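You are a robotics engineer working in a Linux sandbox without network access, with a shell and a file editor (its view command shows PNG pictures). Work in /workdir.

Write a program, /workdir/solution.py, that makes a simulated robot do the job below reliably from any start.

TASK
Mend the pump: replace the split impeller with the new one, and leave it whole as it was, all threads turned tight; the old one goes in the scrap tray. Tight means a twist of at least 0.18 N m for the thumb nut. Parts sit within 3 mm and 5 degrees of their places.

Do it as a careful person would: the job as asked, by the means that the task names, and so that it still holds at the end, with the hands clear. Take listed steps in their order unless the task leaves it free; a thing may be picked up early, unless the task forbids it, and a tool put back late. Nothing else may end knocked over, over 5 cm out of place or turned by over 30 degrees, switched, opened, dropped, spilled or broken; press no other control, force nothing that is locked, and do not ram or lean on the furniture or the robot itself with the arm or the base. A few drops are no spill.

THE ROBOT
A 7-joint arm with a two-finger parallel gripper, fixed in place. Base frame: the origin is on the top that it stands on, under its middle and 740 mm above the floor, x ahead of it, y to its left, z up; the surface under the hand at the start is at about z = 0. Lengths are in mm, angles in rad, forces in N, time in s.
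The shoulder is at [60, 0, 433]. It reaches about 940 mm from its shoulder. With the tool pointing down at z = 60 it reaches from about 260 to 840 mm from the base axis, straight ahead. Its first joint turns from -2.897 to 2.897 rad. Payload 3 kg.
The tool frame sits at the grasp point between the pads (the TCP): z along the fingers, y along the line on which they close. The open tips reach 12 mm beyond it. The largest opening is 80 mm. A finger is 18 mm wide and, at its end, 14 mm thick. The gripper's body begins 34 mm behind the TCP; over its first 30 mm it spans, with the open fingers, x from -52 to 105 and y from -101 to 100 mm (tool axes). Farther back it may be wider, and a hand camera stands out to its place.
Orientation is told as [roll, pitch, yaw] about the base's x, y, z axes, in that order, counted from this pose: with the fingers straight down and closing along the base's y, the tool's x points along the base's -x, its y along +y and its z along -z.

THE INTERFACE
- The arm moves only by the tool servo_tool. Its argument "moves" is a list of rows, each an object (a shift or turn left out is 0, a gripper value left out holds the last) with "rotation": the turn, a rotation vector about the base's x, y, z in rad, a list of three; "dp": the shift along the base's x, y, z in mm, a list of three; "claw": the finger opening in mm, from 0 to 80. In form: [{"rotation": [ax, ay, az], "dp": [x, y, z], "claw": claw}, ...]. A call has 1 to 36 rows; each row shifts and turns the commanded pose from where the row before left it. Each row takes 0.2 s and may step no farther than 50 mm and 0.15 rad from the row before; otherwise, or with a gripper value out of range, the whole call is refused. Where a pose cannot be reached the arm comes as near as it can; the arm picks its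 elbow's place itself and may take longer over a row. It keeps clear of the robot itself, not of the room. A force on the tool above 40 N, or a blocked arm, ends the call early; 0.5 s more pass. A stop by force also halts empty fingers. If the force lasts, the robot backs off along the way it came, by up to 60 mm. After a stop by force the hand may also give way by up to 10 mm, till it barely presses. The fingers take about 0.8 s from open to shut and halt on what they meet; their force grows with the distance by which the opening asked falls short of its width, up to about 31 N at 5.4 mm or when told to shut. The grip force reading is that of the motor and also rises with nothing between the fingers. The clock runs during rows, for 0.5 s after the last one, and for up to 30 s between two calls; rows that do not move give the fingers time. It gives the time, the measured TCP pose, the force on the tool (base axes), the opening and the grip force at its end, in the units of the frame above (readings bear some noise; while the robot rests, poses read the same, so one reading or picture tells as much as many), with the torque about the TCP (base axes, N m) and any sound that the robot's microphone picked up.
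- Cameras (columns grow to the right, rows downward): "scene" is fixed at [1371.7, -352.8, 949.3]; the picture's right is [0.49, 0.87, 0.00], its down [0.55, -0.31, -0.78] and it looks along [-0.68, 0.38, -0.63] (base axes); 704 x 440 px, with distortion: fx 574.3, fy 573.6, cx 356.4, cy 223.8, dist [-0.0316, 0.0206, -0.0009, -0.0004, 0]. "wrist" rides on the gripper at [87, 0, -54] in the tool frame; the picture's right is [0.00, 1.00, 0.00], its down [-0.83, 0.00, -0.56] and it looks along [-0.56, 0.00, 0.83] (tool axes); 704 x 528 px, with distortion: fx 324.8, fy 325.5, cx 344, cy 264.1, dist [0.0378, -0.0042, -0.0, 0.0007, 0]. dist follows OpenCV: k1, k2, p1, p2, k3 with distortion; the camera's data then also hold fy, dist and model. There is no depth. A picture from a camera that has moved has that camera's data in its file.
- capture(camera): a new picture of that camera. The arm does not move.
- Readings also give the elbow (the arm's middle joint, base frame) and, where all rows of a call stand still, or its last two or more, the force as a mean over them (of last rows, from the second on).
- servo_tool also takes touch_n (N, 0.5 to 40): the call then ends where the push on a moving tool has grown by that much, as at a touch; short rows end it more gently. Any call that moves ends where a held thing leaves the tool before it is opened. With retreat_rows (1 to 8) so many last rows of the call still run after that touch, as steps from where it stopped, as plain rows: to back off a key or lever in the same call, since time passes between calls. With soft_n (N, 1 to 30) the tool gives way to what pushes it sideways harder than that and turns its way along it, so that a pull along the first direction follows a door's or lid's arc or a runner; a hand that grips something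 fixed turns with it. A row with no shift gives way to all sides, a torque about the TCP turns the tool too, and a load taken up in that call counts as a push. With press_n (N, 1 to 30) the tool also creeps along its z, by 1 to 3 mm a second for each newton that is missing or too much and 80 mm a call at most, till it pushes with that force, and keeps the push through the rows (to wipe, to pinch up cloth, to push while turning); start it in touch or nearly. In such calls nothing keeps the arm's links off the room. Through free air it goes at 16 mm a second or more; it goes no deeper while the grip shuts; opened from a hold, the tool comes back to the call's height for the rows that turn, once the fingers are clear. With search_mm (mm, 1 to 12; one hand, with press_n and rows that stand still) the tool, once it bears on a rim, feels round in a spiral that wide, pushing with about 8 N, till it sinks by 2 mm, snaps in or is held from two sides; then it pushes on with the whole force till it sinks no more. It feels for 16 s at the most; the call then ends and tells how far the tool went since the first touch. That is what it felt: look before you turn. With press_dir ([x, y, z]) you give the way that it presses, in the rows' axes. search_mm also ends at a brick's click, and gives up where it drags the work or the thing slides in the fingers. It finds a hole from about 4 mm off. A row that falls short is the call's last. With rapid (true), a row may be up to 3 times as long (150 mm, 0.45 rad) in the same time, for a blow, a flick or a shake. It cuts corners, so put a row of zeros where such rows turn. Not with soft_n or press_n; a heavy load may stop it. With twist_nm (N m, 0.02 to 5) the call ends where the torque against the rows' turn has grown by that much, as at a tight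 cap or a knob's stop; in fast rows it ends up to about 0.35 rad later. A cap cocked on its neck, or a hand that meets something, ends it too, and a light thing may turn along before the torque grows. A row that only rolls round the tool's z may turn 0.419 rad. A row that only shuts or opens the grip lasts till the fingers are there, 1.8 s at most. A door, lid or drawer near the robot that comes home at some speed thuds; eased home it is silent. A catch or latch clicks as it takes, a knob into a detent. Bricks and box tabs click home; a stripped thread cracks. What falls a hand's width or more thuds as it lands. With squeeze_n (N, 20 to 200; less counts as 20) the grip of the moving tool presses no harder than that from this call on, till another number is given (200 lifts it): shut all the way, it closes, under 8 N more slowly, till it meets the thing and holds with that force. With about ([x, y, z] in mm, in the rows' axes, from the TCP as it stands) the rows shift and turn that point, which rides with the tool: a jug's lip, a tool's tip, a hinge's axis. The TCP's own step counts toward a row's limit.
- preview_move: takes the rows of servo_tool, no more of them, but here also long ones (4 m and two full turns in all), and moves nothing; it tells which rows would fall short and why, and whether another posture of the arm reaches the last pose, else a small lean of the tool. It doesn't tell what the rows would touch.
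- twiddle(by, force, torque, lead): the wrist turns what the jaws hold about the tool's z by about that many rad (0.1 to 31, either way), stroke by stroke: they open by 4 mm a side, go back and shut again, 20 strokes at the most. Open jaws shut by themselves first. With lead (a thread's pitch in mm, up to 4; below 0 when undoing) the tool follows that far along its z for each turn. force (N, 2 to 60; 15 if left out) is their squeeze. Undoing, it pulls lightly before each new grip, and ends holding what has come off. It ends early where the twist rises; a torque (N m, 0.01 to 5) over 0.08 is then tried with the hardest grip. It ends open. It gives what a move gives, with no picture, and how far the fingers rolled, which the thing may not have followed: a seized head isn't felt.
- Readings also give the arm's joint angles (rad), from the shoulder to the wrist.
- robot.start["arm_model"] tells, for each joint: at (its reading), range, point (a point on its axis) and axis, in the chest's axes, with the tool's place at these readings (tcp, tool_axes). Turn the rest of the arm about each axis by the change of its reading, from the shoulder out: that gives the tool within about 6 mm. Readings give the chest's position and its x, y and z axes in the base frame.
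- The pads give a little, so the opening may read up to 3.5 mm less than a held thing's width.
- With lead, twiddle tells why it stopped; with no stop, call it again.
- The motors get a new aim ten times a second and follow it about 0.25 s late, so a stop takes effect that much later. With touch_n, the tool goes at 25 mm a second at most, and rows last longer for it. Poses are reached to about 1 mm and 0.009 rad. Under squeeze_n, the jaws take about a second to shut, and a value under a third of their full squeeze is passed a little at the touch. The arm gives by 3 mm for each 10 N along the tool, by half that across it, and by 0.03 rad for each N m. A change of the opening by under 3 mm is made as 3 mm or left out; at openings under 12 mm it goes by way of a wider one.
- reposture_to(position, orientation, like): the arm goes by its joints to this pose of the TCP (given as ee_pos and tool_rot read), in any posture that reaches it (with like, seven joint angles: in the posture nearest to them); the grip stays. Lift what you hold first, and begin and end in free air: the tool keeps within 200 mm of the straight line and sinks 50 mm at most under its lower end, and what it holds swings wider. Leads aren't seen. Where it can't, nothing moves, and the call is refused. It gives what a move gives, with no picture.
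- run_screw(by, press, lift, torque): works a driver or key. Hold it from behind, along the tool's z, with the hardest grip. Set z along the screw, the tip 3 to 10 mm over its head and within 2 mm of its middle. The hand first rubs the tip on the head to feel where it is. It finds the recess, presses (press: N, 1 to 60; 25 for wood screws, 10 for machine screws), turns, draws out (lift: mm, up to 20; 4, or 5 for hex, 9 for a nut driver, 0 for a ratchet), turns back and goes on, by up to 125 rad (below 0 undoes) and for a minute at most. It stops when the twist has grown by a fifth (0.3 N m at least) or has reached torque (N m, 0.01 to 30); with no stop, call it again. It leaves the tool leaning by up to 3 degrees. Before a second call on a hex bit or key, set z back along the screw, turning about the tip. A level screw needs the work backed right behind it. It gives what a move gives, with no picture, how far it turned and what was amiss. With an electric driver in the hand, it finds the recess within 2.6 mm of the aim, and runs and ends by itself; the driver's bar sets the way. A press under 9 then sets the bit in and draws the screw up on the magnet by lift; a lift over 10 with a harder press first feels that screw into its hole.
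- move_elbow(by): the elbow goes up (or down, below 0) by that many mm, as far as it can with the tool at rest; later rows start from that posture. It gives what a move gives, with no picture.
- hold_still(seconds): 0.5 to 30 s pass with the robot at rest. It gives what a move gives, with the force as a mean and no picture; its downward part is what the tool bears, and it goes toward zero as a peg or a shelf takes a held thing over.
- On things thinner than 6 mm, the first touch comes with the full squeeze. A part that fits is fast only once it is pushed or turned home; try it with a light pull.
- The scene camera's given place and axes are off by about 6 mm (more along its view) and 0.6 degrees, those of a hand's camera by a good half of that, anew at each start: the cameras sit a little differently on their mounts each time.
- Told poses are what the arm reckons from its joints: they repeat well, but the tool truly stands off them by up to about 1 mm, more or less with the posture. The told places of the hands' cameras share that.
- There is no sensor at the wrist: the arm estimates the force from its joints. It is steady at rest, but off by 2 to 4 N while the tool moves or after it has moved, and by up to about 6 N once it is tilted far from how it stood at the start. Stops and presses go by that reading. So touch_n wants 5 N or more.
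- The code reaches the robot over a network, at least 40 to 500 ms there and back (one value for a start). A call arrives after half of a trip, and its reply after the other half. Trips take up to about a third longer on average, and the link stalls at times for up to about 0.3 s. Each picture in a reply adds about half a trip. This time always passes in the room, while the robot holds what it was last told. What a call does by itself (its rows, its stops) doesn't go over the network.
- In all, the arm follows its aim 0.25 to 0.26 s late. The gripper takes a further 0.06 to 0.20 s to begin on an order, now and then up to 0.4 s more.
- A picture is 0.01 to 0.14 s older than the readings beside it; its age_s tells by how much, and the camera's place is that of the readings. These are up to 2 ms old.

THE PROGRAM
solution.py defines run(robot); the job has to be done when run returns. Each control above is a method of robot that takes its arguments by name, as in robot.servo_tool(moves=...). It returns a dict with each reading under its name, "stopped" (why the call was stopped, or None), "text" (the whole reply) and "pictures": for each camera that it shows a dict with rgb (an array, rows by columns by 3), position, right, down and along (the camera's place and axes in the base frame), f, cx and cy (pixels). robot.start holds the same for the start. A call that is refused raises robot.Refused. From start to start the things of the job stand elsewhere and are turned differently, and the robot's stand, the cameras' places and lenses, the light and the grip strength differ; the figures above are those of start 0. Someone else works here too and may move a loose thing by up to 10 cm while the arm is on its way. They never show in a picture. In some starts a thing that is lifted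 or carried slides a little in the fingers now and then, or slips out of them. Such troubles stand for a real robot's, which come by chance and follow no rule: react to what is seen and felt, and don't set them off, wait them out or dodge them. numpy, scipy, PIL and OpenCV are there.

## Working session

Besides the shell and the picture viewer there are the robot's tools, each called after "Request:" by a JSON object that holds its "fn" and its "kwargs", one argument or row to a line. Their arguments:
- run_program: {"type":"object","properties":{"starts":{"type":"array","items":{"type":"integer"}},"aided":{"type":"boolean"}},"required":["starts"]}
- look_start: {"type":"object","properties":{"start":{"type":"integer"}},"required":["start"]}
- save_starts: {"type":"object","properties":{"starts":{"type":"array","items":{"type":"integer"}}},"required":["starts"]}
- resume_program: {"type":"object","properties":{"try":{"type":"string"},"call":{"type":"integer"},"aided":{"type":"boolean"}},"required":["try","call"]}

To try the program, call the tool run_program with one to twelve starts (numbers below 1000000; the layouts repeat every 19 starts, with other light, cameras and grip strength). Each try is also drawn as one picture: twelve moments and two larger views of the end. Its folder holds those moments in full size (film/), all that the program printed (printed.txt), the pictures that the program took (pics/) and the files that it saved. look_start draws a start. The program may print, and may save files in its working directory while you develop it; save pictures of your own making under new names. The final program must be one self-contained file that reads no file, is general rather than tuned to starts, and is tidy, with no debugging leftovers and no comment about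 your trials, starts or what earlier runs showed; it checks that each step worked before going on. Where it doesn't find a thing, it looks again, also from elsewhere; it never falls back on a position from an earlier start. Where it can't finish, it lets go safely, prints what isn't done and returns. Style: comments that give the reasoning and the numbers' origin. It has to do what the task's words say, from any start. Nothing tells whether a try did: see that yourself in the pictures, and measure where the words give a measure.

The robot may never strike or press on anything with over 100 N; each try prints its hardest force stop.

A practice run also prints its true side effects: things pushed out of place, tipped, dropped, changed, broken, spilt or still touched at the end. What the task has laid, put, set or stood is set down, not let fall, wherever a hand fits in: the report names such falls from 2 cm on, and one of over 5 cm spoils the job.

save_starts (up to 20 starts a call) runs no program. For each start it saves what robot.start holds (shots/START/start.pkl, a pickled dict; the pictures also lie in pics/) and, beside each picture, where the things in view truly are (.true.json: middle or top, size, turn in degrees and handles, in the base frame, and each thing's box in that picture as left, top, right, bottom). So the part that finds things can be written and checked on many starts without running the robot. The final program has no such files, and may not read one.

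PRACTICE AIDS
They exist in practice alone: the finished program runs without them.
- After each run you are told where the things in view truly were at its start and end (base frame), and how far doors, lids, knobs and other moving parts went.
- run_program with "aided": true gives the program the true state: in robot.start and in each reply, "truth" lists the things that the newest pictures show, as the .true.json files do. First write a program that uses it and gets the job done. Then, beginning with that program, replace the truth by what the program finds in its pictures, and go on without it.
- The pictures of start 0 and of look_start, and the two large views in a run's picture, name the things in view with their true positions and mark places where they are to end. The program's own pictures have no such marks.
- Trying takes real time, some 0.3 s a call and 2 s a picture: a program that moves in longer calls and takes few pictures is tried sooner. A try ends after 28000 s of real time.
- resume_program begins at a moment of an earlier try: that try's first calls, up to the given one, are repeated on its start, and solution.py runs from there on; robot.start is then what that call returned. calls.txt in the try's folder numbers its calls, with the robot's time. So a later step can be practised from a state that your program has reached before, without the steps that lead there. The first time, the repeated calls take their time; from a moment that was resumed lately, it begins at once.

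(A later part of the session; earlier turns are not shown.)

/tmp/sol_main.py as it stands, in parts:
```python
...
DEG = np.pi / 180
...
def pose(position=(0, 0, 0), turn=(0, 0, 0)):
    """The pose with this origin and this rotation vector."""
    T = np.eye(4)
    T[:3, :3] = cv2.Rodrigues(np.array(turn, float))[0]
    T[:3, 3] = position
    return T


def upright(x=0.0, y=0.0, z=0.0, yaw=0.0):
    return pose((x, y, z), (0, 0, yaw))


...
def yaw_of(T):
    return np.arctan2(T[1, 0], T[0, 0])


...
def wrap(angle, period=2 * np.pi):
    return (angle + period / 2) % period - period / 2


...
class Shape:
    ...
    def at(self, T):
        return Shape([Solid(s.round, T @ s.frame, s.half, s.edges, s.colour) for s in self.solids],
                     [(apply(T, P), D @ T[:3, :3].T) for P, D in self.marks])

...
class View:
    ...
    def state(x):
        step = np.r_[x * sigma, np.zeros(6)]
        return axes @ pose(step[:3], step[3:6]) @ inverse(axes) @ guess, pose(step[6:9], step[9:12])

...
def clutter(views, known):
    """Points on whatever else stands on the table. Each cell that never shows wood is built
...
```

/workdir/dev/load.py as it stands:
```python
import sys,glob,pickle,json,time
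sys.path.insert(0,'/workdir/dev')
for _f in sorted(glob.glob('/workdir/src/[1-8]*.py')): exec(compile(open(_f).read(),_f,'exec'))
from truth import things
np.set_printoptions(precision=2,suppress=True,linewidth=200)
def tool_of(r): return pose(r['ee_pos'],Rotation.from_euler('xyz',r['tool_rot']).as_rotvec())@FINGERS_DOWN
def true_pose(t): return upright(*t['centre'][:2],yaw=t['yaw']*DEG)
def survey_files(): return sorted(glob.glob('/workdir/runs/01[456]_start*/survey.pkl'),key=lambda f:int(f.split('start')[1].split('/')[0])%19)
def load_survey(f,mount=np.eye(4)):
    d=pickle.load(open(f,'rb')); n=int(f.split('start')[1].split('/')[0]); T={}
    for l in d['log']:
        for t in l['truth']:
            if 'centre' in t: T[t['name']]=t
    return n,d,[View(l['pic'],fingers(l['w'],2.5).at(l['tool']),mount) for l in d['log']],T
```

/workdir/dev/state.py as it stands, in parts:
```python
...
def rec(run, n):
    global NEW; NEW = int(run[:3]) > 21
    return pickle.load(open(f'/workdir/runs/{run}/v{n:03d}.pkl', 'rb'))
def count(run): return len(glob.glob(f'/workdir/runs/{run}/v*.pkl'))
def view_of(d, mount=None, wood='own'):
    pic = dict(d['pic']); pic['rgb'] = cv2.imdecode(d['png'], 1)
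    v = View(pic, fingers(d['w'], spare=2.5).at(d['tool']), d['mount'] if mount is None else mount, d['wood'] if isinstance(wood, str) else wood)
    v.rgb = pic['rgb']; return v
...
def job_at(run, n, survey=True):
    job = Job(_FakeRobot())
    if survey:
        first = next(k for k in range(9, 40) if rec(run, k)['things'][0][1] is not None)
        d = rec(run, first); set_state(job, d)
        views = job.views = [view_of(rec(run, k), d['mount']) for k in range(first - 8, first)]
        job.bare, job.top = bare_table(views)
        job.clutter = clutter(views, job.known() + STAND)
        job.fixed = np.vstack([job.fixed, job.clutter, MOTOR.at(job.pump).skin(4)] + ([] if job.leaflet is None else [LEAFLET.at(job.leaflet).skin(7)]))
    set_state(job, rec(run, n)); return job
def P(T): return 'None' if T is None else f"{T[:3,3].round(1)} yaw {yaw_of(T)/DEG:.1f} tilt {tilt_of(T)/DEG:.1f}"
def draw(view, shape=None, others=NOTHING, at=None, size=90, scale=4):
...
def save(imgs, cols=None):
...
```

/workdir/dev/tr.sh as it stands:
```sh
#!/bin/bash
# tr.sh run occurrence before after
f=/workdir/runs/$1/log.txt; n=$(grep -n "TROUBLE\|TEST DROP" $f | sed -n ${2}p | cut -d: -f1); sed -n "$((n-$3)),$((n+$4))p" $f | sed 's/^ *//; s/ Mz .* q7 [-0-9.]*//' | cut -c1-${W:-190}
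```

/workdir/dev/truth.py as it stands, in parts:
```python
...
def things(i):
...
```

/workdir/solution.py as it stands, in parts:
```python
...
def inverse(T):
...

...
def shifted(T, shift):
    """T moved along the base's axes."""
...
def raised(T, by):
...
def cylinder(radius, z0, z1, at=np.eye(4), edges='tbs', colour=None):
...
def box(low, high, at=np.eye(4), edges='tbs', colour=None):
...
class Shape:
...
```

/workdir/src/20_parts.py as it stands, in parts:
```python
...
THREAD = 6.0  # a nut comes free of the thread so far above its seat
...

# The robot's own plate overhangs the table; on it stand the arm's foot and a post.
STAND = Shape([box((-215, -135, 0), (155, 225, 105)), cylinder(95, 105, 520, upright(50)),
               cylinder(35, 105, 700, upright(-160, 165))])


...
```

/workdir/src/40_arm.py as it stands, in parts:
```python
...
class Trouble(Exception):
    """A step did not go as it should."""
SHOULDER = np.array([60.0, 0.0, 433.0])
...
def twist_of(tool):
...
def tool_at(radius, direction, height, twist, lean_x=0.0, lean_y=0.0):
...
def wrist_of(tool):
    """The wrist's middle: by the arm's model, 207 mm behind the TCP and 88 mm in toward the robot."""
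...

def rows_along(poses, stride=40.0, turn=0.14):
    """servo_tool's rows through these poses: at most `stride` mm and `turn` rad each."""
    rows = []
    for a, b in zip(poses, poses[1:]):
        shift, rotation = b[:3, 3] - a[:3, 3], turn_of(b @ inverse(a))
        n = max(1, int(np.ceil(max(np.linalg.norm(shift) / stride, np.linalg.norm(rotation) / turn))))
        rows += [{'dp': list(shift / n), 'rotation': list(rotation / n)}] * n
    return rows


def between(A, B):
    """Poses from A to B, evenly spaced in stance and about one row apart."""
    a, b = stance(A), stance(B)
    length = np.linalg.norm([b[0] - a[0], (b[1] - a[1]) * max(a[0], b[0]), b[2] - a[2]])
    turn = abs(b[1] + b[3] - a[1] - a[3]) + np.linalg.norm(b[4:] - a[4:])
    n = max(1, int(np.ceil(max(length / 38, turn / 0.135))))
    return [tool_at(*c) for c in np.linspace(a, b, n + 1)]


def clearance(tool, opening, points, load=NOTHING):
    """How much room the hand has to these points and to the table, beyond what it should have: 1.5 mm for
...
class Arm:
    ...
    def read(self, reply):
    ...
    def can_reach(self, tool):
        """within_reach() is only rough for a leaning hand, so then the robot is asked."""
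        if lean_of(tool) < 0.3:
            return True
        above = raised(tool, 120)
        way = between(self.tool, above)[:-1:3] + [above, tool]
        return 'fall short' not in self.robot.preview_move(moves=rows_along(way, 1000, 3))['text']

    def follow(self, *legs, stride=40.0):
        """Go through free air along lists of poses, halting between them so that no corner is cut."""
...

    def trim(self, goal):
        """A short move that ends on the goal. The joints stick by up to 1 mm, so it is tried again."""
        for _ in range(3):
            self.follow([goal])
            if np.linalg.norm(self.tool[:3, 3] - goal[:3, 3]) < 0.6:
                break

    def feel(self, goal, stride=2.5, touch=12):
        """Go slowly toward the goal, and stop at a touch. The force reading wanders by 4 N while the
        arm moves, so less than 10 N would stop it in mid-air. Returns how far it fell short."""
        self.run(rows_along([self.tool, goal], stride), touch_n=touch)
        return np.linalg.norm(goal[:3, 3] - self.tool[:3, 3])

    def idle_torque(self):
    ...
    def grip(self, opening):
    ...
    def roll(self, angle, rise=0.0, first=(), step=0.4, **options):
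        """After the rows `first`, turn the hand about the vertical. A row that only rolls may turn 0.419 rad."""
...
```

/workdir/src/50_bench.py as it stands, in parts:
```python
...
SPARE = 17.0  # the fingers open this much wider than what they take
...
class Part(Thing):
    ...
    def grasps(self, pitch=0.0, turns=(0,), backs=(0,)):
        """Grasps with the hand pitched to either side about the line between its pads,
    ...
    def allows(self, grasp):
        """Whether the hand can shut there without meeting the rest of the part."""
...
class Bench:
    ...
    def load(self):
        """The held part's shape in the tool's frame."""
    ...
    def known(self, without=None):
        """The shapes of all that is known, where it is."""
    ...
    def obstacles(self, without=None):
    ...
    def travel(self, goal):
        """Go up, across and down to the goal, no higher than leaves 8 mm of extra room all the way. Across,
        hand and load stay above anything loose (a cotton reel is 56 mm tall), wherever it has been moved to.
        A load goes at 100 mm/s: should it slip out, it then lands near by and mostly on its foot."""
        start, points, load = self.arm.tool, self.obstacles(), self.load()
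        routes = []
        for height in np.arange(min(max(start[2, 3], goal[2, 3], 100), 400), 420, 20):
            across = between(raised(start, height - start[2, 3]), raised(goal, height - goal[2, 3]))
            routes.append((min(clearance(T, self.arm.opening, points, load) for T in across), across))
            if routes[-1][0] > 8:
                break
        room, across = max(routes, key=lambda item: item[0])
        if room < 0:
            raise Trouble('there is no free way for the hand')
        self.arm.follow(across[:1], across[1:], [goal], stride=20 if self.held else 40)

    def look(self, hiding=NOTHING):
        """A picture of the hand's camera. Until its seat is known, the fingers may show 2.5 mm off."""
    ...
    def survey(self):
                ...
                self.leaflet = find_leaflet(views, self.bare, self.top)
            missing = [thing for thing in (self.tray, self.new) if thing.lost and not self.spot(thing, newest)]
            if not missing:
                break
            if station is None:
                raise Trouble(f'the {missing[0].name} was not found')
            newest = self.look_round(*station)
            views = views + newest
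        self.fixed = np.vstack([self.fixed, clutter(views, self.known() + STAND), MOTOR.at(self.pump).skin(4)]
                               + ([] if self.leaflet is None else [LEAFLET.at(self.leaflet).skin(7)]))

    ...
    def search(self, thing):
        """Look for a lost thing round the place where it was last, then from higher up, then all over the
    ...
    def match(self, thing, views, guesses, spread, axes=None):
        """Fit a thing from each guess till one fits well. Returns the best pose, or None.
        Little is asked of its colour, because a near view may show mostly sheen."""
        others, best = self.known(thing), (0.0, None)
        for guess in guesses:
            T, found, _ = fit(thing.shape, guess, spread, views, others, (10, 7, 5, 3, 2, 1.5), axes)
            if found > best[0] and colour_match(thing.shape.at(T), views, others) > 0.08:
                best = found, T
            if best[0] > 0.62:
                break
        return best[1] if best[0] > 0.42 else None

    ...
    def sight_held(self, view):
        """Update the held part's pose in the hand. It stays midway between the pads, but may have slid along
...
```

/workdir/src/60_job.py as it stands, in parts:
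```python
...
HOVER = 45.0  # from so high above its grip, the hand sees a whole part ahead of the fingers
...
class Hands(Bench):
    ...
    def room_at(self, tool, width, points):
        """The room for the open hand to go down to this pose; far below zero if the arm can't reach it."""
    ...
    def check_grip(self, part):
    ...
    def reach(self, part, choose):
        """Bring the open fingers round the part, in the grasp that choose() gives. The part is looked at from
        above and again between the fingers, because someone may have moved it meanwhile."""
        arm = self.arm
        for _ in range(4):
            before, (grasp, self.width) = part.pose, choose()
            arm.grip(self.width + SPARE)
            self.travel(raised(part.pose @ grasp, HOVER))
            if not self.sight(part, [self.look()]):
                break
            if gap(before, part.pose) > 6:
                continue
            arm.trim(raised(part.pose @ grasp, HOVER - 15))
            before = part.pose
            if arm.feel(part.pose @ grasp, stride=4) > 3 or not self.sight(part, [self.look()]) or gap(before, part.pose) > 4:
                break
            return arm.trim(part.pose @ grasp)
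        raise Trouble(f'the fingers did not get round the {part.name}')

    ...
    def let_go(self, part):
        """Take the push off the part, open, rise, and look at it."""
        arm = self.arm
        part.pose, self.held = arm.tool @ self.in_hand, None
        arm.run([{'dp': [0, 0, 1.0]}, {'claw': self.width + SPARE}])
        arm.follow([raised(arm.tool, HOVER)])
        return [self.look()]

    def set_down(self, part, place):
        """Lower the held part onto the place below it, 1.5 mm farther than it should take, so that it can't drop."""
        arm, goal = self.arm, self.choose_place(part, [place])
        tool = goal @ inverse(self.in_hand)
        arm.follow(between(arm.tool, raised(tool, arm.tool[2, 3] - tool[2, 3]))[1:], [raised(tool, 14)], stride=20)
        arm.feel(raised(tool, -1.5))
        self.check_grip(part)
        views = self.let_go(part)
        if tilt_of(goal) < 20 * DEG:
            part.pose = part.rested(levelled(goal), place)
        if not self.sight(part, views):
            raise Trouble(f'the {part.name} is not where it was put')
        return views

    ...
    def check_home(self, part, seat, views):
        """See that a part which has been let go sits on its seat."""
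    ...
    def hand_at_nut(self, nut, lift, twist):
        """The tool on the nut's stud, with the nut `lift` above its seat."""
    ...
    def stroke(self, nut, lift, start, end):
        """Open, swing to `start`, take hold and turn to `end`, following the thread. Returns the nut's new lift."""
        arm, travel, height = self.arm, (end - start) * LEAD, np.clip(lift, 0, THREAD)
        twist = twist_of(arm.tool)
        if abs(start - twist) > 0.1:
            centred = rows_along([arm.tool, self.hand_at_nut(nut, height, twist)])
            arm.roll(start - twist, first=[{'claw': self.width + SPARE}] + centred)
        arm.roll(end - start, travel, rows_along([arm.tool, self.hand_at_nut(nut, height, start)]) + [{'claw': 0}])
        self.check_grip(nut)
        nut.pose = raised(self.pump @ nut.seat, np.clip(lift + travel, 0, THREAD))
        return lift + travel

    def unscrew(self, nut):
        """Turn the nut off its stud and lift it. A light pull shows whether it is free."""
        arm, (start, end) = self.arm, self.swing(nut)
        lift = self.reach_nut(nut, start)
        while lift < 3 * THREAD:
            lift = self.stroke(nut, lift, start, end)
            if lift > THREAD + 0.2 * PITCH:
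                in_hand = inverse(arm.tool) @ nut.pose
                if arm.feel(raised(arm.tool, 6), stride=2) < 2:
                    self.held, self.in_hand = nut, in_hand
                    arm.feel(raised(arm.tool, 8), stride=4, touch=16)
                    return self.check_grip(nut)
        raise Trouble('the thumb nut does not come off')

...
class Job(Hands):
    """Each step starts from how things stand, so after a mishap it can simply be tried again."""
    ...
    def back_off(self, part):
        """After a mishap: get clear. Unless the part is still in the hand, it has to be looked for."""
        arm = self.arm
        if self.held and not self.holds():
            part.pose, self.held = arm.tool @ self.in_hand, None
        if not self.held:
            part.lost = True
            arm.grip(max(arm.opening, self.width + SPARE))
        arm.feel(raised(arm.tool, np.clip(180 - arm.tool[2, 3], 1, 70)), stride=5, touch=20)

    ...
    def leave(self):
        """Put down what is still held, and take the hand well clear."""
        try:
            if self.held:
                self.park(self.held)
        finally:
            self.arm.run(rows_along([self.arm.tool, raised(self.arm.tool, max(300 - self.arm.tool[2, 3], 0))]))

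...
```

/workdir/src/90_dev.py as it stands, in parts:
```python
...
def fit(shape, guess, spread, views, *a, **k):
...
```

```bash
cd /workdir && W=200 dev/tr.sh 024_start25 2 26 22 | grep -v "^>1[0-9][0-9]  1[0-9]"
```

```text
~fit 0.72 moved [ 1.5  0.2 -0.7] [-1.5  0.8 -5.8]
match(new impeller) -> [551.8 142.9  97.8] yaw 53.0 tilt 1.8
~fit 0.70 moved [-0.1 -0.3 -0.1] [-0.   0.  -0.3]
IN HAND [-1.6 -0.6 27. ] change [-1.4 -1.2  0.7] [-0.1  0.   6.1]
~fit 0.86 moved [ 0.3  0.  -0.1] [ 0.  -0.1 -0. ]
>188  3 [-1.3 -0.5 -7.7]  -> [549.8, 142.4, 116.8] [0.007, -0.002, 1.152] w 13.0 F [-0.2, 0.0, 1.2]
>189  3 [-0.1 -0.6  0.2]  -> [549.5, 141.4, 116.4] [0.005, 0.007, 1.152] w 13.0 F [0.4, -0.3, 0.2]
>190  3 [0.2 0.4 0.6]  -> [549.6, 142.3, 117.5] [0.005, -0.002, 1.152] w 13.0 F [-0.4, -0.2, 0.2]
LOOK 38 (call 191) T: new impeller [550.0, 144.0] z [91.0, 114.0] yaw -174.0 tilt 1
~fit 0.69 moved [-0.3 -0.9  0.6] [-1.8  0.8 -0.2]
match(new impeller) -> [550.5 142.7  91.1] yaw 59.3 tilt 1.7
~fit 0.65 moved [-0.  -0.3 -0.1] [-0.   0.  -0.3]
IN HAND [-1.3 -0.9 26.5] change [ 0.3 -0.2 -0.5] [0.  0.  0.5]
~fit 0.85 moved [-0.1 -0.1  0.2] [-0.  -0.1 -0. ]
>192  3 [-0.1 -0.2 -0.8]  -> [549.3, 141.4, 116.4] [0.005, 0.007, 1.152] w 13.0 F [-0.4, -0.1, 0.4]
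>193  3 [0.2 0.7 0.3]  -> [549.9, 142.2, 117.6] [0.005, -0.002, 1.16] w 13.0 F [-0.5, 0.1, -0.8]
>194  3 [-0.4 -0.1 -0.9]  -> [549.8, 142.3, 116.3] [0.014, 0.007, 1.161] w 13.0 F [0.8, 0.3, 0.2]
>195  8 [ -0.3  -0.2 -18.5] {'touch_n': 14} -> [550.1, 142.4, 99.1] [0.007, 0.007, 1.161] w 13.0 F [-1.3, 0.1, 4.4]
let_go(new impeller) call 195 t 447.9
>196  2 [0. 0. 1.]  -> [549.8, 141.9, 99.0] [0.007, 0.007, 1.161] w 30.9 F [-1.4, 0.4, 0.8]
>197  4 [ 0.  0. 45.]  -> [549.5, 142.4, 143.9] [0.005, 0.004, 1.159] w 30.9 F [-0.5, -0.4, -1.5]
LOOK 39 (call 198) T: new impeller [550.0, 144.0] z [73.0, 95.0] yaw -173.0 tilt 0
check_home(new impeller, [ 0.  0. 73.] yaw 60.0 tilt 0.0, (.)) call 198 t 450.6
~fit 0.74 moved [ 0.3  0.1 -0. ] [-0.  -0.   0.1]
~fit 0.75 moved [ 0.1 -0.1 -0.5] [ 0.1 -0.   7. ]
match(new impeller) -> [551.1 142.9  72.4] yaw 66.5 tilt 0.1
!! TROUBLE the new impeller is not on its seat
back_off(new impeller) call 198 t 450.6
>199  1 [0. 0. 0.]  -> [549.6, 142.4, 143.9] [0.005, 0.004, 1.159] w 30.9 F [-0.4, -0.5, -1.5]
>200  8 [ 0.   0.  36.1] {'touch_n': 20} -> [549.2, 142.4, 179.6] [0.005, 0.004, 1.159] w 30.9 F [1.2, 0.0, -1.9]
search(new impeller) call 200 t 454.1
>201  23 [1.9 0.5 0.4]  -> [551.1, 142.3, 180.2] [0.002, 0.0, -2.899] w 30.9 F [-0.7, -0.2, -1.4]
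LOOK 40 (call 202) T: new impeller [550.0, 144.0] z [73.0, 95.0] yaw -173.0 tilt 0
>203  18 [-0.   0.6 -0.2]  -> [551.5, 141.7, 180.1] [-0.007, 0.0, 1.852] w 30.9 F [-0.6, -0.6, 0.1]
LOOK 41 (call 204) T: new impeller [550.0, 144.0] z [73.0, 95.0] yaw -173.0 tilt 0
>205  18 [-0.4  1.2 -0.1]  -> [551.0, 143.8, 180.1] [0.004, -0.005, 0.283] w 30.9 F [0.1, -0.6, -1.4]
LOOK 42 (call 206) T: new impeller [550.0, 144.0] z [73.0, 95.0] yaw -173.0 tilt 0
>207  18 [ 0.1 -0.9 -0.1]  -> [551.5, 142.3, 179.9] [0.002, 0.004, -1.267] w 30.9 F [-2.4, -0.3, -0.8]
LOOK 43 (call 208) T: new impeller [550.0, 144.0] z [73.0, 95.0] yaw -173.0 tilt 0
SPOT new impeller views 4 fallen True -> True [550.5 143.1  72.4] yaw 66.4 tilt 0.0 cpu 9.9 | T [550.0, 144.0, 84.0] yaw -173.0 tilt 0
~fit 0.88 moved [ 0.  -0.1 -0.2] [-0. -0. -0.]
match(thumb nut) -> [548.7   5.9  -0.4] yaw 20.0 tilt 0.0
~fit 0.84 moved [-0.4 -0.2 -0.2] [ 0.  0. -0.]
match(thumb nut) -> [385.  145.8  -0.5] yaw -140.0 tilt 0.0
~fit 0.85 moved [ 0.1 -0.1 -0.1] [ 0.  0. -0.]
match(inlet cover) -> [649.3   4.3  -0.2] yaw -19.8 tilt 0.0
~fit 0.83 moved [-0.7  1.  -0.4] [ 0.  -0.   0.1]
match(pump chamber) -> [444.   11.   -0.5] yaw -19.7 tilt 0.0
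~fit 0.79 moved [ 0.7 -0.9  0.2] [ 0.   0.  -0.3]
```

View /workdir/runs/024_start14/film.png

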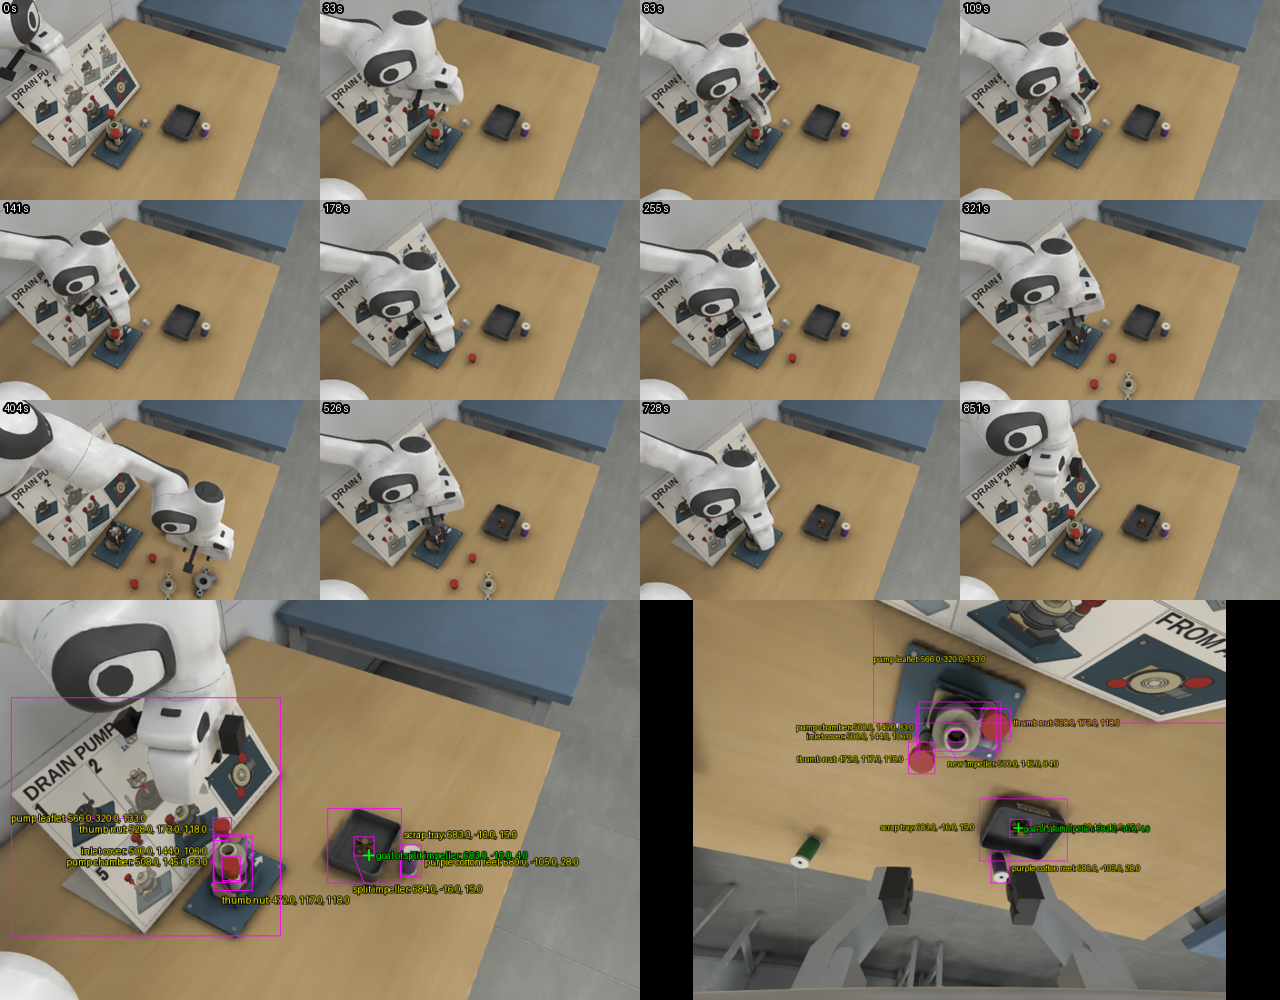

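```bash
cd /workdir && cat > dev/t14.py <<'EOF'
exec(open('/workdir/dev/state.py').read())
run='024_start25'; imgs=[]
for n in (37,38):
    job = job_at(run, n, survey=False); d=rec(run,n); v = view_of(d); part=job.held
    t=[t for t in d['truth'] if t['name']=='new impeller'][0]; print(t)
    T0=job.arm.tool@job.in_hand; print(P(T0))
    job.sight_held(v); T=job.arm.tool@job.in_hand; print(P(T))
    T2=T@upright(yaw=wrap(t['yaw']*DEG-yaw_of(T),60*DEG))
    for U in (T,T2):
        r=fit(part.shape,U,(0.5,0.5,1,1e-3,1e-3,0.02),[v],job.known(part),(4,3,2,1.5),job.arm.tool); print(' ',P(r[0]),r[1])
    imgs+=[draw(v,part.shape.at(T),job.known(part),T[:3,3]+(0,0,10),75,3),draw(v,part.shape.at(T2),job.known(part),T[:3,3]+(0,0,10),75,3),draw(v,None,job.known(part),T[:3,3]+(0,0,10),75,3)]
save(imgs,3)
run='024_start14'
job = job_at(run, 35); c=job.chamber; print(P(c.pose))
pts=job.obstacles(c); near=pts[np.linalg.norm(pts[:,:2]-c.pose[:2,3],axis=1)<130]
cl=job.clutter[np.linalg.norm(job.clutter[:,:2]-c.pose[:2,3],axis=1)<160]; print(len(near),len(cl), cl.min(0) if len(cl) else '', cl.max(0) if len(cl) else '')
for g in c.grasps(): print(P(g.pose), job.room_at(c.pose@g.pose,g.width,pts), c.allows(g), twist_of(c.pose@g.pose))
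print([(t.name,P(t.pose)) for t in job.things])
EOF
python3 dev/t14.py
```

```text
{'name': 'new impeller', 'centre': [551.0, 144.0, 109.0], 'size': [36.0, 36.0, 22.0], 'yaw': 179.0, 'tilt': 1, 'foot_top_z': [98.0, 121.0]}
[550.4 142.7  98.4] yaw 58.9 tilt 0.2
[552.1 143.4  97.7] yaw 52.9 tilt 0.2
  [552.  143.2  97.9] yaw 52.8 tilt 0.2 0.70187896
  [552.1 143.3  97.7] yaw 59.3 tilt 0.2 0.84117156
{'name': 'new impeller', 'centre': [550.0, 144.0, 103.0], 'size': [36.0, 36.0, 22.0], 'yaw': -174.0, 'tilt': 1, 'foot_top_z': [91.0, 114.0]}
[550.8 143.6  90.5] yaw 59.6 tilt 0.3
[550.7 143.4  90.9] yaw 59.5 tilt 0.3
  [550.7 143.3  91. ] yaw 59.5 tilt 0.3 0.60681975
  [550.7 143.2  91. ] yaw 66.1 tilt 0.3 0.8423808
[ 503.1 -172.4   -0.2] yaw -38.2 tilt 0.0
1723 931 [ 385. -275.   15.] [ 625. -275.  285.]
[ 0.  0. 22.] yaw -160.0 tilt 180.0 -11.894742125149605 True 0.05330799169106626
[ 0.  0. 22.] yaw -135.0 tilt 180.0 -10.882163987577485 True 0.4896403046896486
[ 0.  0. 22.] yaw 20.0 tilt 180.0 -11.894742125149605 True 3.1949006452808595
[ 0.  0. 22.] yaw 45.0 tilt 180.0 -100.0 True 3.6312329582794414
[('thumb nut', '[499.9   4.8  -0. ] yaw 20.0 tilt 0.0'), ('thumb nut', '[395.7  10.4  -0. ] yaw -180.0 tilt 0.0'), ('inlet cover', '[445.8 -81.2  -0.1] yaw -20.1 tilt 0.0'), ('pump chamber', '[ 503.1 -172.4   -0.2] yaw -38.2 tilt 0.0'), ('split impeller', '[684.1 -16.1   3.2] yaw 19.9 tilt 0.0'), ('new impeller', '[500.6 144.3  72.5] yaw 59.9 tilt 0.1'), ('scrap tray', '[683.2 -13.9  -0.5] yaw 1.8 tilt 0.0')]
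```

View /workdir/dev/m.png

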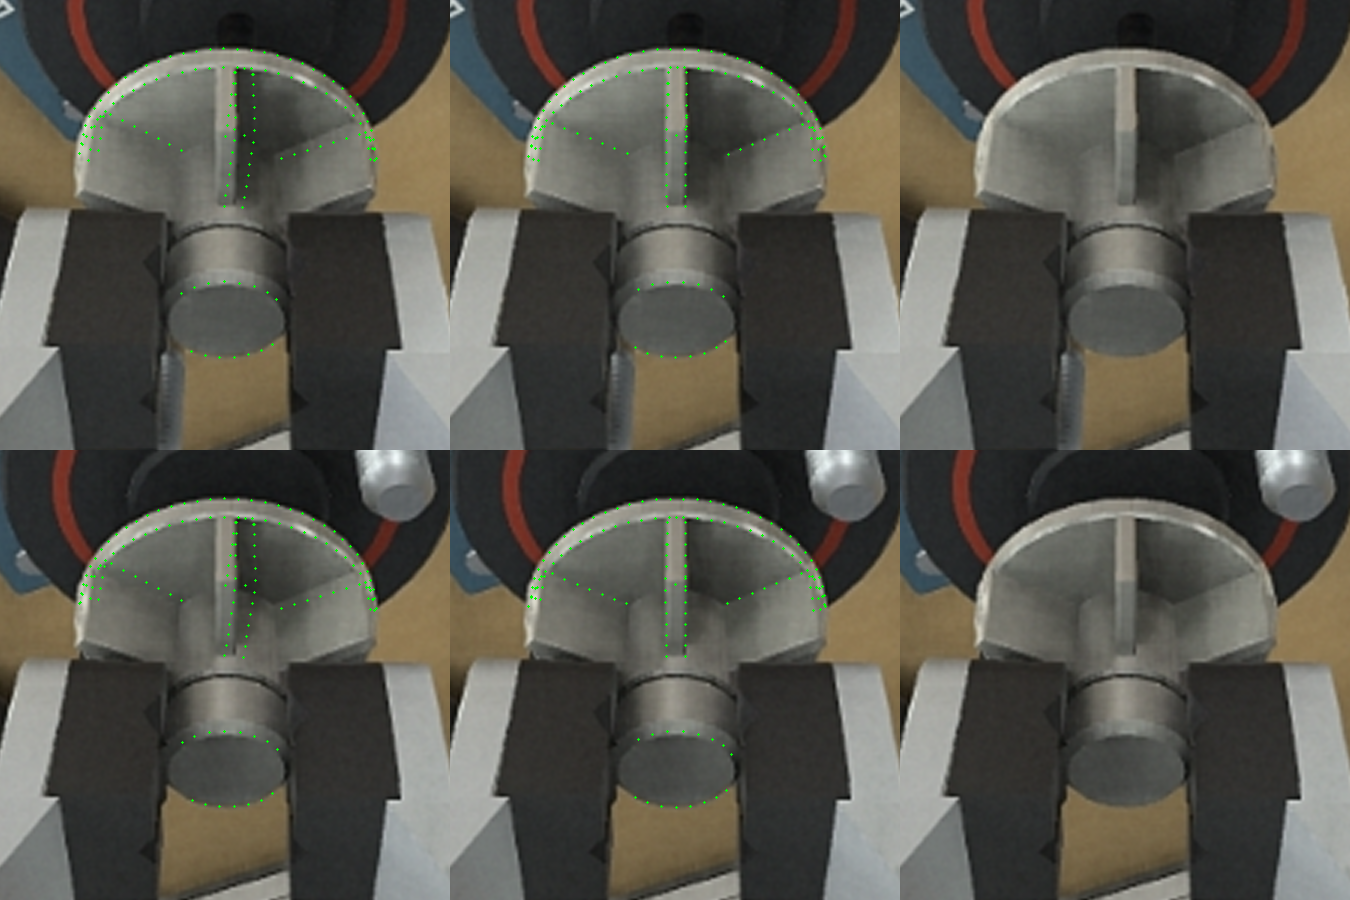

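```bash
cd /workdir && f=runs/024_start15/log.txt; n=$(grep -n "unscrew(" $f | sed -n 2p | cut -d: -f1); sed -n "$((n-6)),$((n+20))p" $f | sed 's/^ *//' | grep -v "^~" | cut -c1-300; grep "^ *>29[5-9] \|^ *>30[0-3] " $f | sed 's/^ *//' | cut -c1-160;  python3 - <<'EOF'
import pickle
d=pickle.load(open('/workdir/shots/15/start.pkl','rb'))
print(d['arm_model'])
EOF
```

```text
>57  2 [0. 0. 1.]  -> [386.1, -80.8, 29.0] [0.002, -0.002, 2.1] w 42.6 F [-0.8, -1.1, 0.7] Mz 0.19 q3 -0.044 q7 -0.702
>58  4 [ 0.  0. 45.]  -> [385.5, -81.4, 75.0] [0.003, -0.004, 2.101] w 42.6 F [-0.4, -0.7, -0.9] Mz -0.03 q3 -0.066 q7 -1.258
LOOK 12 (call 59) T: thumb nut [386.0, -81.0] z [0.0, 32.0] yaw 179.0 tilt 0
match(thumb nut) -> [385.7 -80.3  -0. ] yaw 0.0 tilt 0.0
take_off(thumb nut) call 59 t 147.7
unscrew(thumb nut) call 59 t 147.7
swing(thumb nut) -> (-0.82,2.39)
reach(thumb nut, .) call 59 t 147.7
>60  1 [0. 0. 0.]  -> [385.4, -81.4, 74.9] [0.003, -0.004, 2.101] w 42.6 F [-0.4, -0.7, -0.9] Mz -0.05 q3 -0.066 q7 -1.257
>61  36 [-63.4 198.2 101.6]  -> [321.9, 117.2, 175.5] [0.0, 0.002, -0.394] w 42.6 F [-0.5, -0.9, -0.1] Mz 0.22 q3 1.236 q7 0.433
LOOK 13 (call 62) T: thumb nut [322.0, 117.0] z [102.0, 134.0] yaw 0.0 tilt 0
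>63  3 [ -0.2   0.4 -13.9]  -> [321.3, 117.9, 162.0] [0.0, 0.002, -0.394] w 42.6 F [-0.7, -1.7, -0.4] Mz 0.1 q3 1.819 q7 -0.12
>64  3 [ 0.4 -0.3 -0.4]  -> [322.0, 117.5, 161.8] [0.0, 0.002, -0.394] w 42.6 F [-0.6, -1.7, -0.5] Mz 0.11 q3 1.82 q7 -0.124
>65  8 [ -0.3   0.1 -30.2] {'touch_n': 12} -> [322.1, 117.6, 131.2] [-0.002, -0.006, -0.401] w 42.6 F [-0.1, -0.9, 0.4] Mz 0.1 q3 2.059 q7 -0.257
LOOK 14 (call 66) T: thumb nut [322.0, 117.0] z [102.0, 134.0] yaw 0.0 tilt 0
>67  3 [0.  0.1 0.4]  -> [322.1, 117.7, 131.3] [0.002, 0.004, -0.393] w 42.6 F [-0.4, -0.2, 0.2] Mz 0.04 q3 2.054 q7 -0.269
>68  10 [ 0.  -0.   0.8]  -> [321.7, 117.0, 132.3] [-0.004, -0.006, 2.807] w 24.9 F [-3.3, -3.5, 0.4] Mz 0.07 q3 2.023 q7 -3.464
stroke(thumb nut) -> 0.51
>69  11 [ 0.4  0.7 -0.2]  -> [322.2, 118.1, 132.4] [0.005, 0.002, -0.401] w 42.8 F [-0.6, -1.4, -0.6] Mz 0.13 q3 2.042 q7 -0.258
>70  10 [-0.1 -0.4  0.2]  -> [321.4, 117.1, 133.1] [-0.004, 0.0, 2.817] w 24.6 F [-3.0, -2.2, -0.4] Mz 0.12 q3 2.016 q7 -3.473
stroke(thumb nut) -> 1.02
>71  11 [ 0.7  0.6 -0.5]  -> [322.9, 118.1, 133.1] [0.0, 0.002, -0.4] w 42.6 F [-1.2, -0.7, -0.1] Mz -0.09 q3 2.032 q7 -0.25
>72  10 [-0.8 -0.4  0. ]  -> [320.9, 117.2, 132.3] [0.006, -0.002, 2.819] w 24.6 F [-4.5, -0.5, 0.2] Mz 0.07 q3 2.014 q7 -3.461
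stroke(thumb nut) -> 1.53
>295  36 [-214.5   13.8  316.3]  -> [376.1, 124.8, 356.5] [0.0, -0.009, 2.15] w 24.6 F [1.9, -1.5, 0.4] Mz 0.04 q3 -0.302 q7 -1.623
>296  18 [ -54.5   -7.7 -200. ]  -> [322.2, 116.8, 171.6] [-0.005, -0.004, 2.808] w 24.6 F [-0.2, -1.3, 0.2] Mz 0.06 q3 -1.431 q7 -2.042 ## out of reach, approa
>298  3 [  0.1   0.3 -23.6]  -> [322.0, 116.9, 171.7] [-0.005, -0.005, 2.81] w 24.6 F [-0.2, -1.4, 0.2] Mz 0.05 q3 -1.429 q7 -2.044 ## out of reach, approached 
>299  2 [0.  0.  8.3] {'touch_n': 20} -> [322.0, 117.1, 180.1] [-0.005, -0.005, 2.81] w 24.6 F [-1.2, -1.9, 0.6] Mz -0.04 q3 -1.295 q7 -1.922
>300  26 [  0.3   0.  -24.1]  -> [322.1, 116.1, 171.4] [0.0, 0.002, 2.808] w 24.6 F [-1.2, -0.8, 1.3] Mz 0.17 q3 -1.403 q7 -2.042 ## out of reach, approached as
>302  3 [  0.4   0.9 -23.2]  -> [322.1, 116.3, 171.5] [0.0, 0.0, 2.808] w 24.6 F [-1.1, -0.9, 1.3] Mz 0.18 q3 -1.403 q7 -2.042 ## out of reach, approached as fa
>303  2 [0.  0.  8.5] {'touch_n': 20} -> [322.3, 117.0, 180.2] [0.0, 0.0, 2.808] w 24.6 F [-0.6, -2.3, -0.1] Mz -0.17 q3 -1.278 q7 -1.909
{'at': [-0.02862, -0.26058, -0.00768, 2.57279, -0.00227, 0.82955, -0.03473], 'range': [[-2.86234, 2.86234], [-1.72788, 1.72788], [-2.86234, 2.86234], [0.10472, 3.03687], [-2.86234, 2.86234], [-0.57596, 3.12414], [-3.64774, 2.07694]], 'point': [[60.0, 0.0, 0.0], [60.0, 0.0, 0.0], [-21.4, 2.3, 305.4], [58.3, -0.6, 326.6], [397.0, -12.4, 128.1], [397.0, -12.4, 128.1], [484.9, -15.4, 21.1]], 'axis': [[0.0, 0.0, 1.0], [0.0286, 0.9996, 0.0], [-0.2576, 0.0074, 0.9662], [0.036, 0.9994, 0.002], [0.7371, -0.0252, -0.6753], [0.0345, 0.9994, 0.0003], [-0.0001, 0.0003, -1.0]], 'slides': [False, False, False, False, False, False, False], 'tcp': [484.9, -15.4, -78.9], 'tool_axes': [[-1.0, -0.0003, 0.0002], [-0.0003, 1.0, 0.0003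], [-0.0001, 0.0003, -1.0]]}
```

```bash
cd /workdir && python3 - <<'EOF'
def sub(p, pairs):
    s=open(p).read()
    for a,b in pairs:
        assert s.count(a)==1,(p,a,s.count(a)); s=s.replace(a,b)
    open(p,'w').write(s)
sub('src/20_parts.py',[('''STAND = Shape([box((-215, -135, 0), (155, 225, 105)), cylinder(95, 105, 520, upright(50)),
               cylinder(35, 105, 700, upright(-160, 165))])
''','''STAND = Shape([box((-215, -135, 0), (155, 225, 105)), cylinder(35, 105, 700, upright(-160, 165))])
ARM_FOOT = Shape([cylinder(95, 105, 520, upright(50))])
'''),("# The robot's own plate overhangs the table; on it stand the arm's foot and a post.","# The robot's own plate overhangs the table; on it stand a post and the arm, which keeps clear of itself.")])
sub('src/40_arm.py',[('''def rows_along(''','''def kept_out(tool):
    """The pose, moved outward if need be till its wrist is 216 mm off the shoulder. To come nearer,
    the arm would swing its elbow far to one side, and from there it may not find its way on."""
    x, y, z = wrist_of(tool) - SHOULDER
    lack = np.sqrt(max(216 ** 2 - z ** 2, 0)) - np.hypot(x, y)
    return shifted(tool, np.array([x, y, 0]) * max(lack, 0) / np.hypot(x, y))


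def rows_along('''),
('''    """Poses from A to B, evenly spaced in stance and about one row apart."""''','''    """Poses on the way from A to B, evenly spaced in stance and about one row apart."""'''),
("    return [tool_at(*c) for c in np.linspace(a, b, n + 1)]","    return [kept_out(tool_at(*c)) for c in np.linspace(a, b, n + 1)[1:]]"),
("        way = between(self.tool, above)[:-1:3] + [above, tool]","        way = [self.tool] + between(self.tool, above)[2:-1:3] + [above, tool]"),
('''    def trim(self, goal):''','''    def rise(self, by):
        self.follow(between(self.tool, raised(self.tool, by)))

    def trim(self, goal):'''),
('''so less than 10 N would stop it in mid-air. Returns how far it fell short."""
        self.run(rows_along([self.tool, goal], stride), touch_n=touch)
        return np.linalg.norm(goal[:3, 3] - self.tool[:3, 3])
''','''so less than 10 N would stop it in mid-air. Returns how far it fell short along its way."""
        way = goal[:3, 3] - self.tool[:3, 3]
        self.run(rows_along([self.tool, goal], stride), touch_n=touch)
        return (goal[:3, 3] - self.tool[:3, 3]) @ way / max(np.linalg.norm(way), 1e-6)
''')])
sub('src/50_bench.py',[('''        """Go up, across and down to the goal, no higher than leaves 8 mm of extra room all the way. Across,
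        hand and load stay above anything loose (a cotton reel is 56 mm tall), wherever it has been moved to.
        A load goes at 100 mm/s: should it slip out, it then lands near by and mostly on its foot."""
        start, points, load = self.arm.tool, self.obstacles(), self.load()
        routes = []
        for height in np.arange(min(max(start[2, 3], goal[2, 3], 100), 400), 420, 20):
            across = between(raised(start, height - start[2, 3]), raised(goal, height - goal[2, 3]))
            routes.append((min(clearance(T, self.arm.opening, points, load) for T in across), across))
            if routes[-1][0] > 8:
                break
        room, across = max(routes, key=lambda item: item[0])
        if room < 0:
            raise Trouble('there is no free way for the hand')
        self.arm.follow(across[:1], across[1:], [goal], stride=20 if self.held else 40)
''','''        """Go up, across and down to the goal, no higher than leaves 8 mm of extra room all the way, even if
        the load slides down by 7 mm. Across, hand and load stay above anything loose (a cotton reel is 56 mm
        tall), wherever it has been moved to. A load goes at 100 mm/s: should it slip out, it lands near by."""
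        start, points, load = self.arm.tool, self.obstacles(), self.load() + self.load().at(upright(z=7))
        routes = []
        for height in np.arange(min(max(start[2, 3], goal[2, 3], 100), 400), 420, 20):
            a, b = raised(start, height - start[2, 3]), raised(goal, height - goal[2, 3])
            room = min(clearance(T, self.arm.opening, points, load) for T in [a] + between(a, b))
            routes.append((room, between(start, a), between(a, b), between(b, goal)))
            if room > 8:
                break
        room, *legs = max(routes, key=lambda route: route[0])
        if room < 0:
            raise Trouble('there is no free way for the hand')
        self.arm.follow(*legs, stride=20 if self.held else 40)
'''),
("self.known() + STAND)","self.known() + STAND + ARM_FOOT)"),
('''        others, best = self.known(thing), (0.0, None)
        for guess in guesses:
            T, found, _ = fit(thing.shape, guess, spread, views, others, (10, 7, 5, 3, 2, 1.5), axes)
''','''        others, best = self.known(thing), (0.0, None)
        for guess in guesses:
            T, found, _ = fit(thing.shape, guess, spread, views, others, (10, 7, 5, 3, 2, 1.5), axes)
            if thing in (self.old, self.new):  # the fit may have caught the wrong side of a vane, 6 degrees off
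                T, found, _ = max((fit(thing.shape, T @ upright(yaw=spin * DEG), spread, views, others, (3, 2, 1.5), axes)
                                   for spin in (0, -6, 6)), key=lambda item: item[1])
''')])
sub('src/60_job.py',[("arm.trim(raised(part.pose @ grasp, HOVER - 15))","arm.trim(kept_out(raised(part.pose @ grasp, HOVER - 15)))"),
('''        arm.follow([raised(arm.tool, HOVER)])
        return [self.look()]''','''        arm.rise(HOVER)
        return [self.look()]'''),
('''        arm.follow([raised(arm.tool, HOVER)])
        self.check_home(nut''','''        arm.rise(HOVER)
        self.check_home(nut'''),
("arm.follow(between(arm.tool, raised(tool, arm.tool[2, 3] - tool[2, 3]))[1:], [raised(tool, 14)], stride=20)","arm.follow(between(arm.tool, raised(tool, arm.tool[2, 3] - tool[2, 3])), [raised(tool, 14)], stride=20)"),
('''            centred = rows_along([arm.tool, self.hand_at_nut(nut, height, twist)])
            arm.roll(start - twist, first=[{'claw': self.width + SPARE}] + centred)
''','''            arm.roll(start - twist, first=[{'claw': self.width + SPARE}])
'''),
('''                in_hand = inverse(arm.tool) @ nut.pose
                if arm.feel(raised(arm.tool, 6), stride=2) < 2:
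                    self.held, self.in_hand = nut, in_hand
                    arm.feel(raised(arm.tool, 8), stride=4, touch=16)
                    return self.check_grip(nut)
''','''                before = arm.tool
                if arm.feel(raised(before, 6), stride=2) < 2:
                    self.held, self.in_hand = nut, inverse(self.hand_at_nut(nut, THREAD, end)) @ nut.pose
                    arm.feel(raised(arm.tool, 8), stride=4, touch=16)
                    return self.check_grip(nut)
                arm.feel(before)  # back down before the fingers open, in case it was free after all
'''),
('''        arm.grip(self.width + SPARE)
        idle, torques''','''        arm.grip(self.width + SPARE)
        arm.trim(self.hand_at_nut(nut, lift, twist_of(arm.tool)))
        idle, torques'''),
("arm.feel(raised(arm.tool, np.clip(180 - arm.tool[2, 3], 1, 70)), stride=5, touch=20)","arm.feel(kept_out(raised(arm.tool, np.clip(180 - arm.tool[2, 3], 1, 70))), stride=5, touch=20)"),
("self.arm.run(rows_along([self.arm.tool, raised(self.arm.tool, max(300 - self.arm.tool[2, 3], 0))]))","self.arm.rise(max(300 - self.arm.tool[2, 3], 0))"),
])
sub('dev/state.py',[("job.known() + STAND)","job.known() + STAND + ARM_FOOT)")])
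EOF
grep -n "between(" src/*.py
cat > dev/mkresume.py <<'EOF'
"""mkresume.py run n 'statements' : solution.py that restores the state of LOOK n and runs statements with job."""
import sys, zlib, base64, re
exec(open('/workdir/dev/state.py').read())
run_, n = sys.argv[1], int(sys.argv[2]); job = job_at(run_, n)
st = dict(mount=job.mount, wood=job.wood, pump=job.pump, leaflet=job.leaflet, bare=job.bare, top=job.top, fixed=job.fixed.astype(np.float32), in_hand=job.in_hand)
st = dict(st=st, things=[(t.pose, t.lost) for t in job.things], held=job.things.index(job.held) if job.held else None)
blob = base64.b64encode(zlib.compress(pickle.dumps(st))).decode()
src = ''.join(open(f).read() for f in sorted(glob.glob('/workdir/src/*.py')))
src += f'''
import zlib, base64
def _run(robot):
    job = Job(robot); d = pickle.loads(zlib.decompress(base64.b64decode({blob!r})))
    job.__dict__.update(d['st'])
    for t, (p, l) in zip(job.things, d['things']): t.pose, t.lost = p, l
    job.held = None if d['held'] is None else job.things[d['held']]
    if job.held: job.width = job.held.head[1]
    exec({sys.argv[3]!r}, globals(), dict(job=job, arm=job.arm, robot=robot))
'''
open('/workdir/solution.py', 'w').write(src)
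print(re.search(rf'LOOK {n} \(call (\d+)\)', open(f'/workdir/runs/{run_}/log.txt').read()).group(0), len(src))
EOF
grep -n "LOOK 4[4-8]" runs/024_start15/log.txt | cut -c1-120; python3 dev/mkresume.py 024_start15 45 'job.persist(job.put_on, job.nuts[1]); job.inspect(); job.persist(job.take_off, job.nuts[1]); job.leave()'
```

```text
src/40_arm.py:75:def between(A, B):
src/40_arm.py:125:        way = [self.tool] + between(self.tool, above)[2:-1:3] + [above, tool]
src/40_arm.py:140:        self.follow(between(self.tool, raised(self.tool, by)))
src/50_bench.py:129:            room = min(clearance(T, self.arm.opening, points, load) for T in [a] + between(a, b))
src/50_bench.py:130:            routes.append((room, between(start, a), between(a, b), between(b, goal)))
src/60_job.py:166:        arm.follow(between(arm.tool, raised(tool, arm.tool[2, 3] - tool[2, 3])), [raised(tool, 14)], stride=20)
521:        LOOK 44 (call 234) T: thumb nut [379.0, 173.0] z [126.0, 159.0] yaw -165.0 tilt 0
588:      LOOK 45 (call 283) T: thumb nut [378.0, 173.0] z [102.0, 134.0] yaw 162.0 tilt 0
599:      LOOK 46 (call 286) T: thumb nut [591.0, 109.0] z [0.0, 32.0] yaw -137.0 tilt 0
605:      LOOK 47 (call 290) T: thumb nut [591.0, 109.0] z [0.0, 32.0] yaw -137.0 tilt 0
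618:        LOOK 48 (call 297) T: thumb nut [322.0, 117.0] z [142.0, 174.0] yaw 44.0 tilt 0
LOOK 45 (call 283) 433412
```

Request:
{"fn": "resume_program", "kwargs": {
  "try": "024_start15",
  "call": 283,
  "aided": true
}}

```text
start 15: the program ran to its end; ended at 827 s after 119 calls; force stops 0; side effects: none; picture: runs/025_start15/film.png
truly, at the start (base frame, mm): new impeller middle [493.0, 155.0, 11.0], turned 120.0 degrees; pump chamber middle [357.0, 145.0, 83.0], turned 0.0 degrees; inlet cover middle [350.0, 145.0, 106.0], turned 0.0 degrees; thumb nut middle [378.0, 173.0, 118.0], turned 0.0 degrees; thumb nut middle [322.0, 117.0, 118.0], turned 0.0 degrees; scrap tray top [489.0, 12.0, 4.0], turned 147.0 degrees; purple cotton reel middle [530.0, -105.0, 28.0], turned -1.0 degrees; scrap tray middle [489.0, 12.0, 15.0], turned 147.0 degrees
truly, at the end (base frame, mm): pump chamber middle [357.0, 146.0, 83.0], turned 0.0 degrees; inlet cover middle [351.0, 146.0, 106.0], turned 0.0 degrees; thumb nut middle [378.0, 173.0, 118.0], turned 162.0 degrees; thumb nut middle [380.0, -86.0, 16.0], turned -173.0 degrees; split impeller middle [492.0, 13.0, 15.0], turned -61.0 degrees; scrap tray top [489.0, 12.0, 4.0], turned 147.0 degrees; purple cotton reel middle [530.0, -105.0, 28.0], turned -1.0 degrees; scrap tray middle [489.0, 12.0, 15.0], turned 147.0 degrees; green cotton reel middle [170.0, -185.0, 28.0], turned -3.0 degrees
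```

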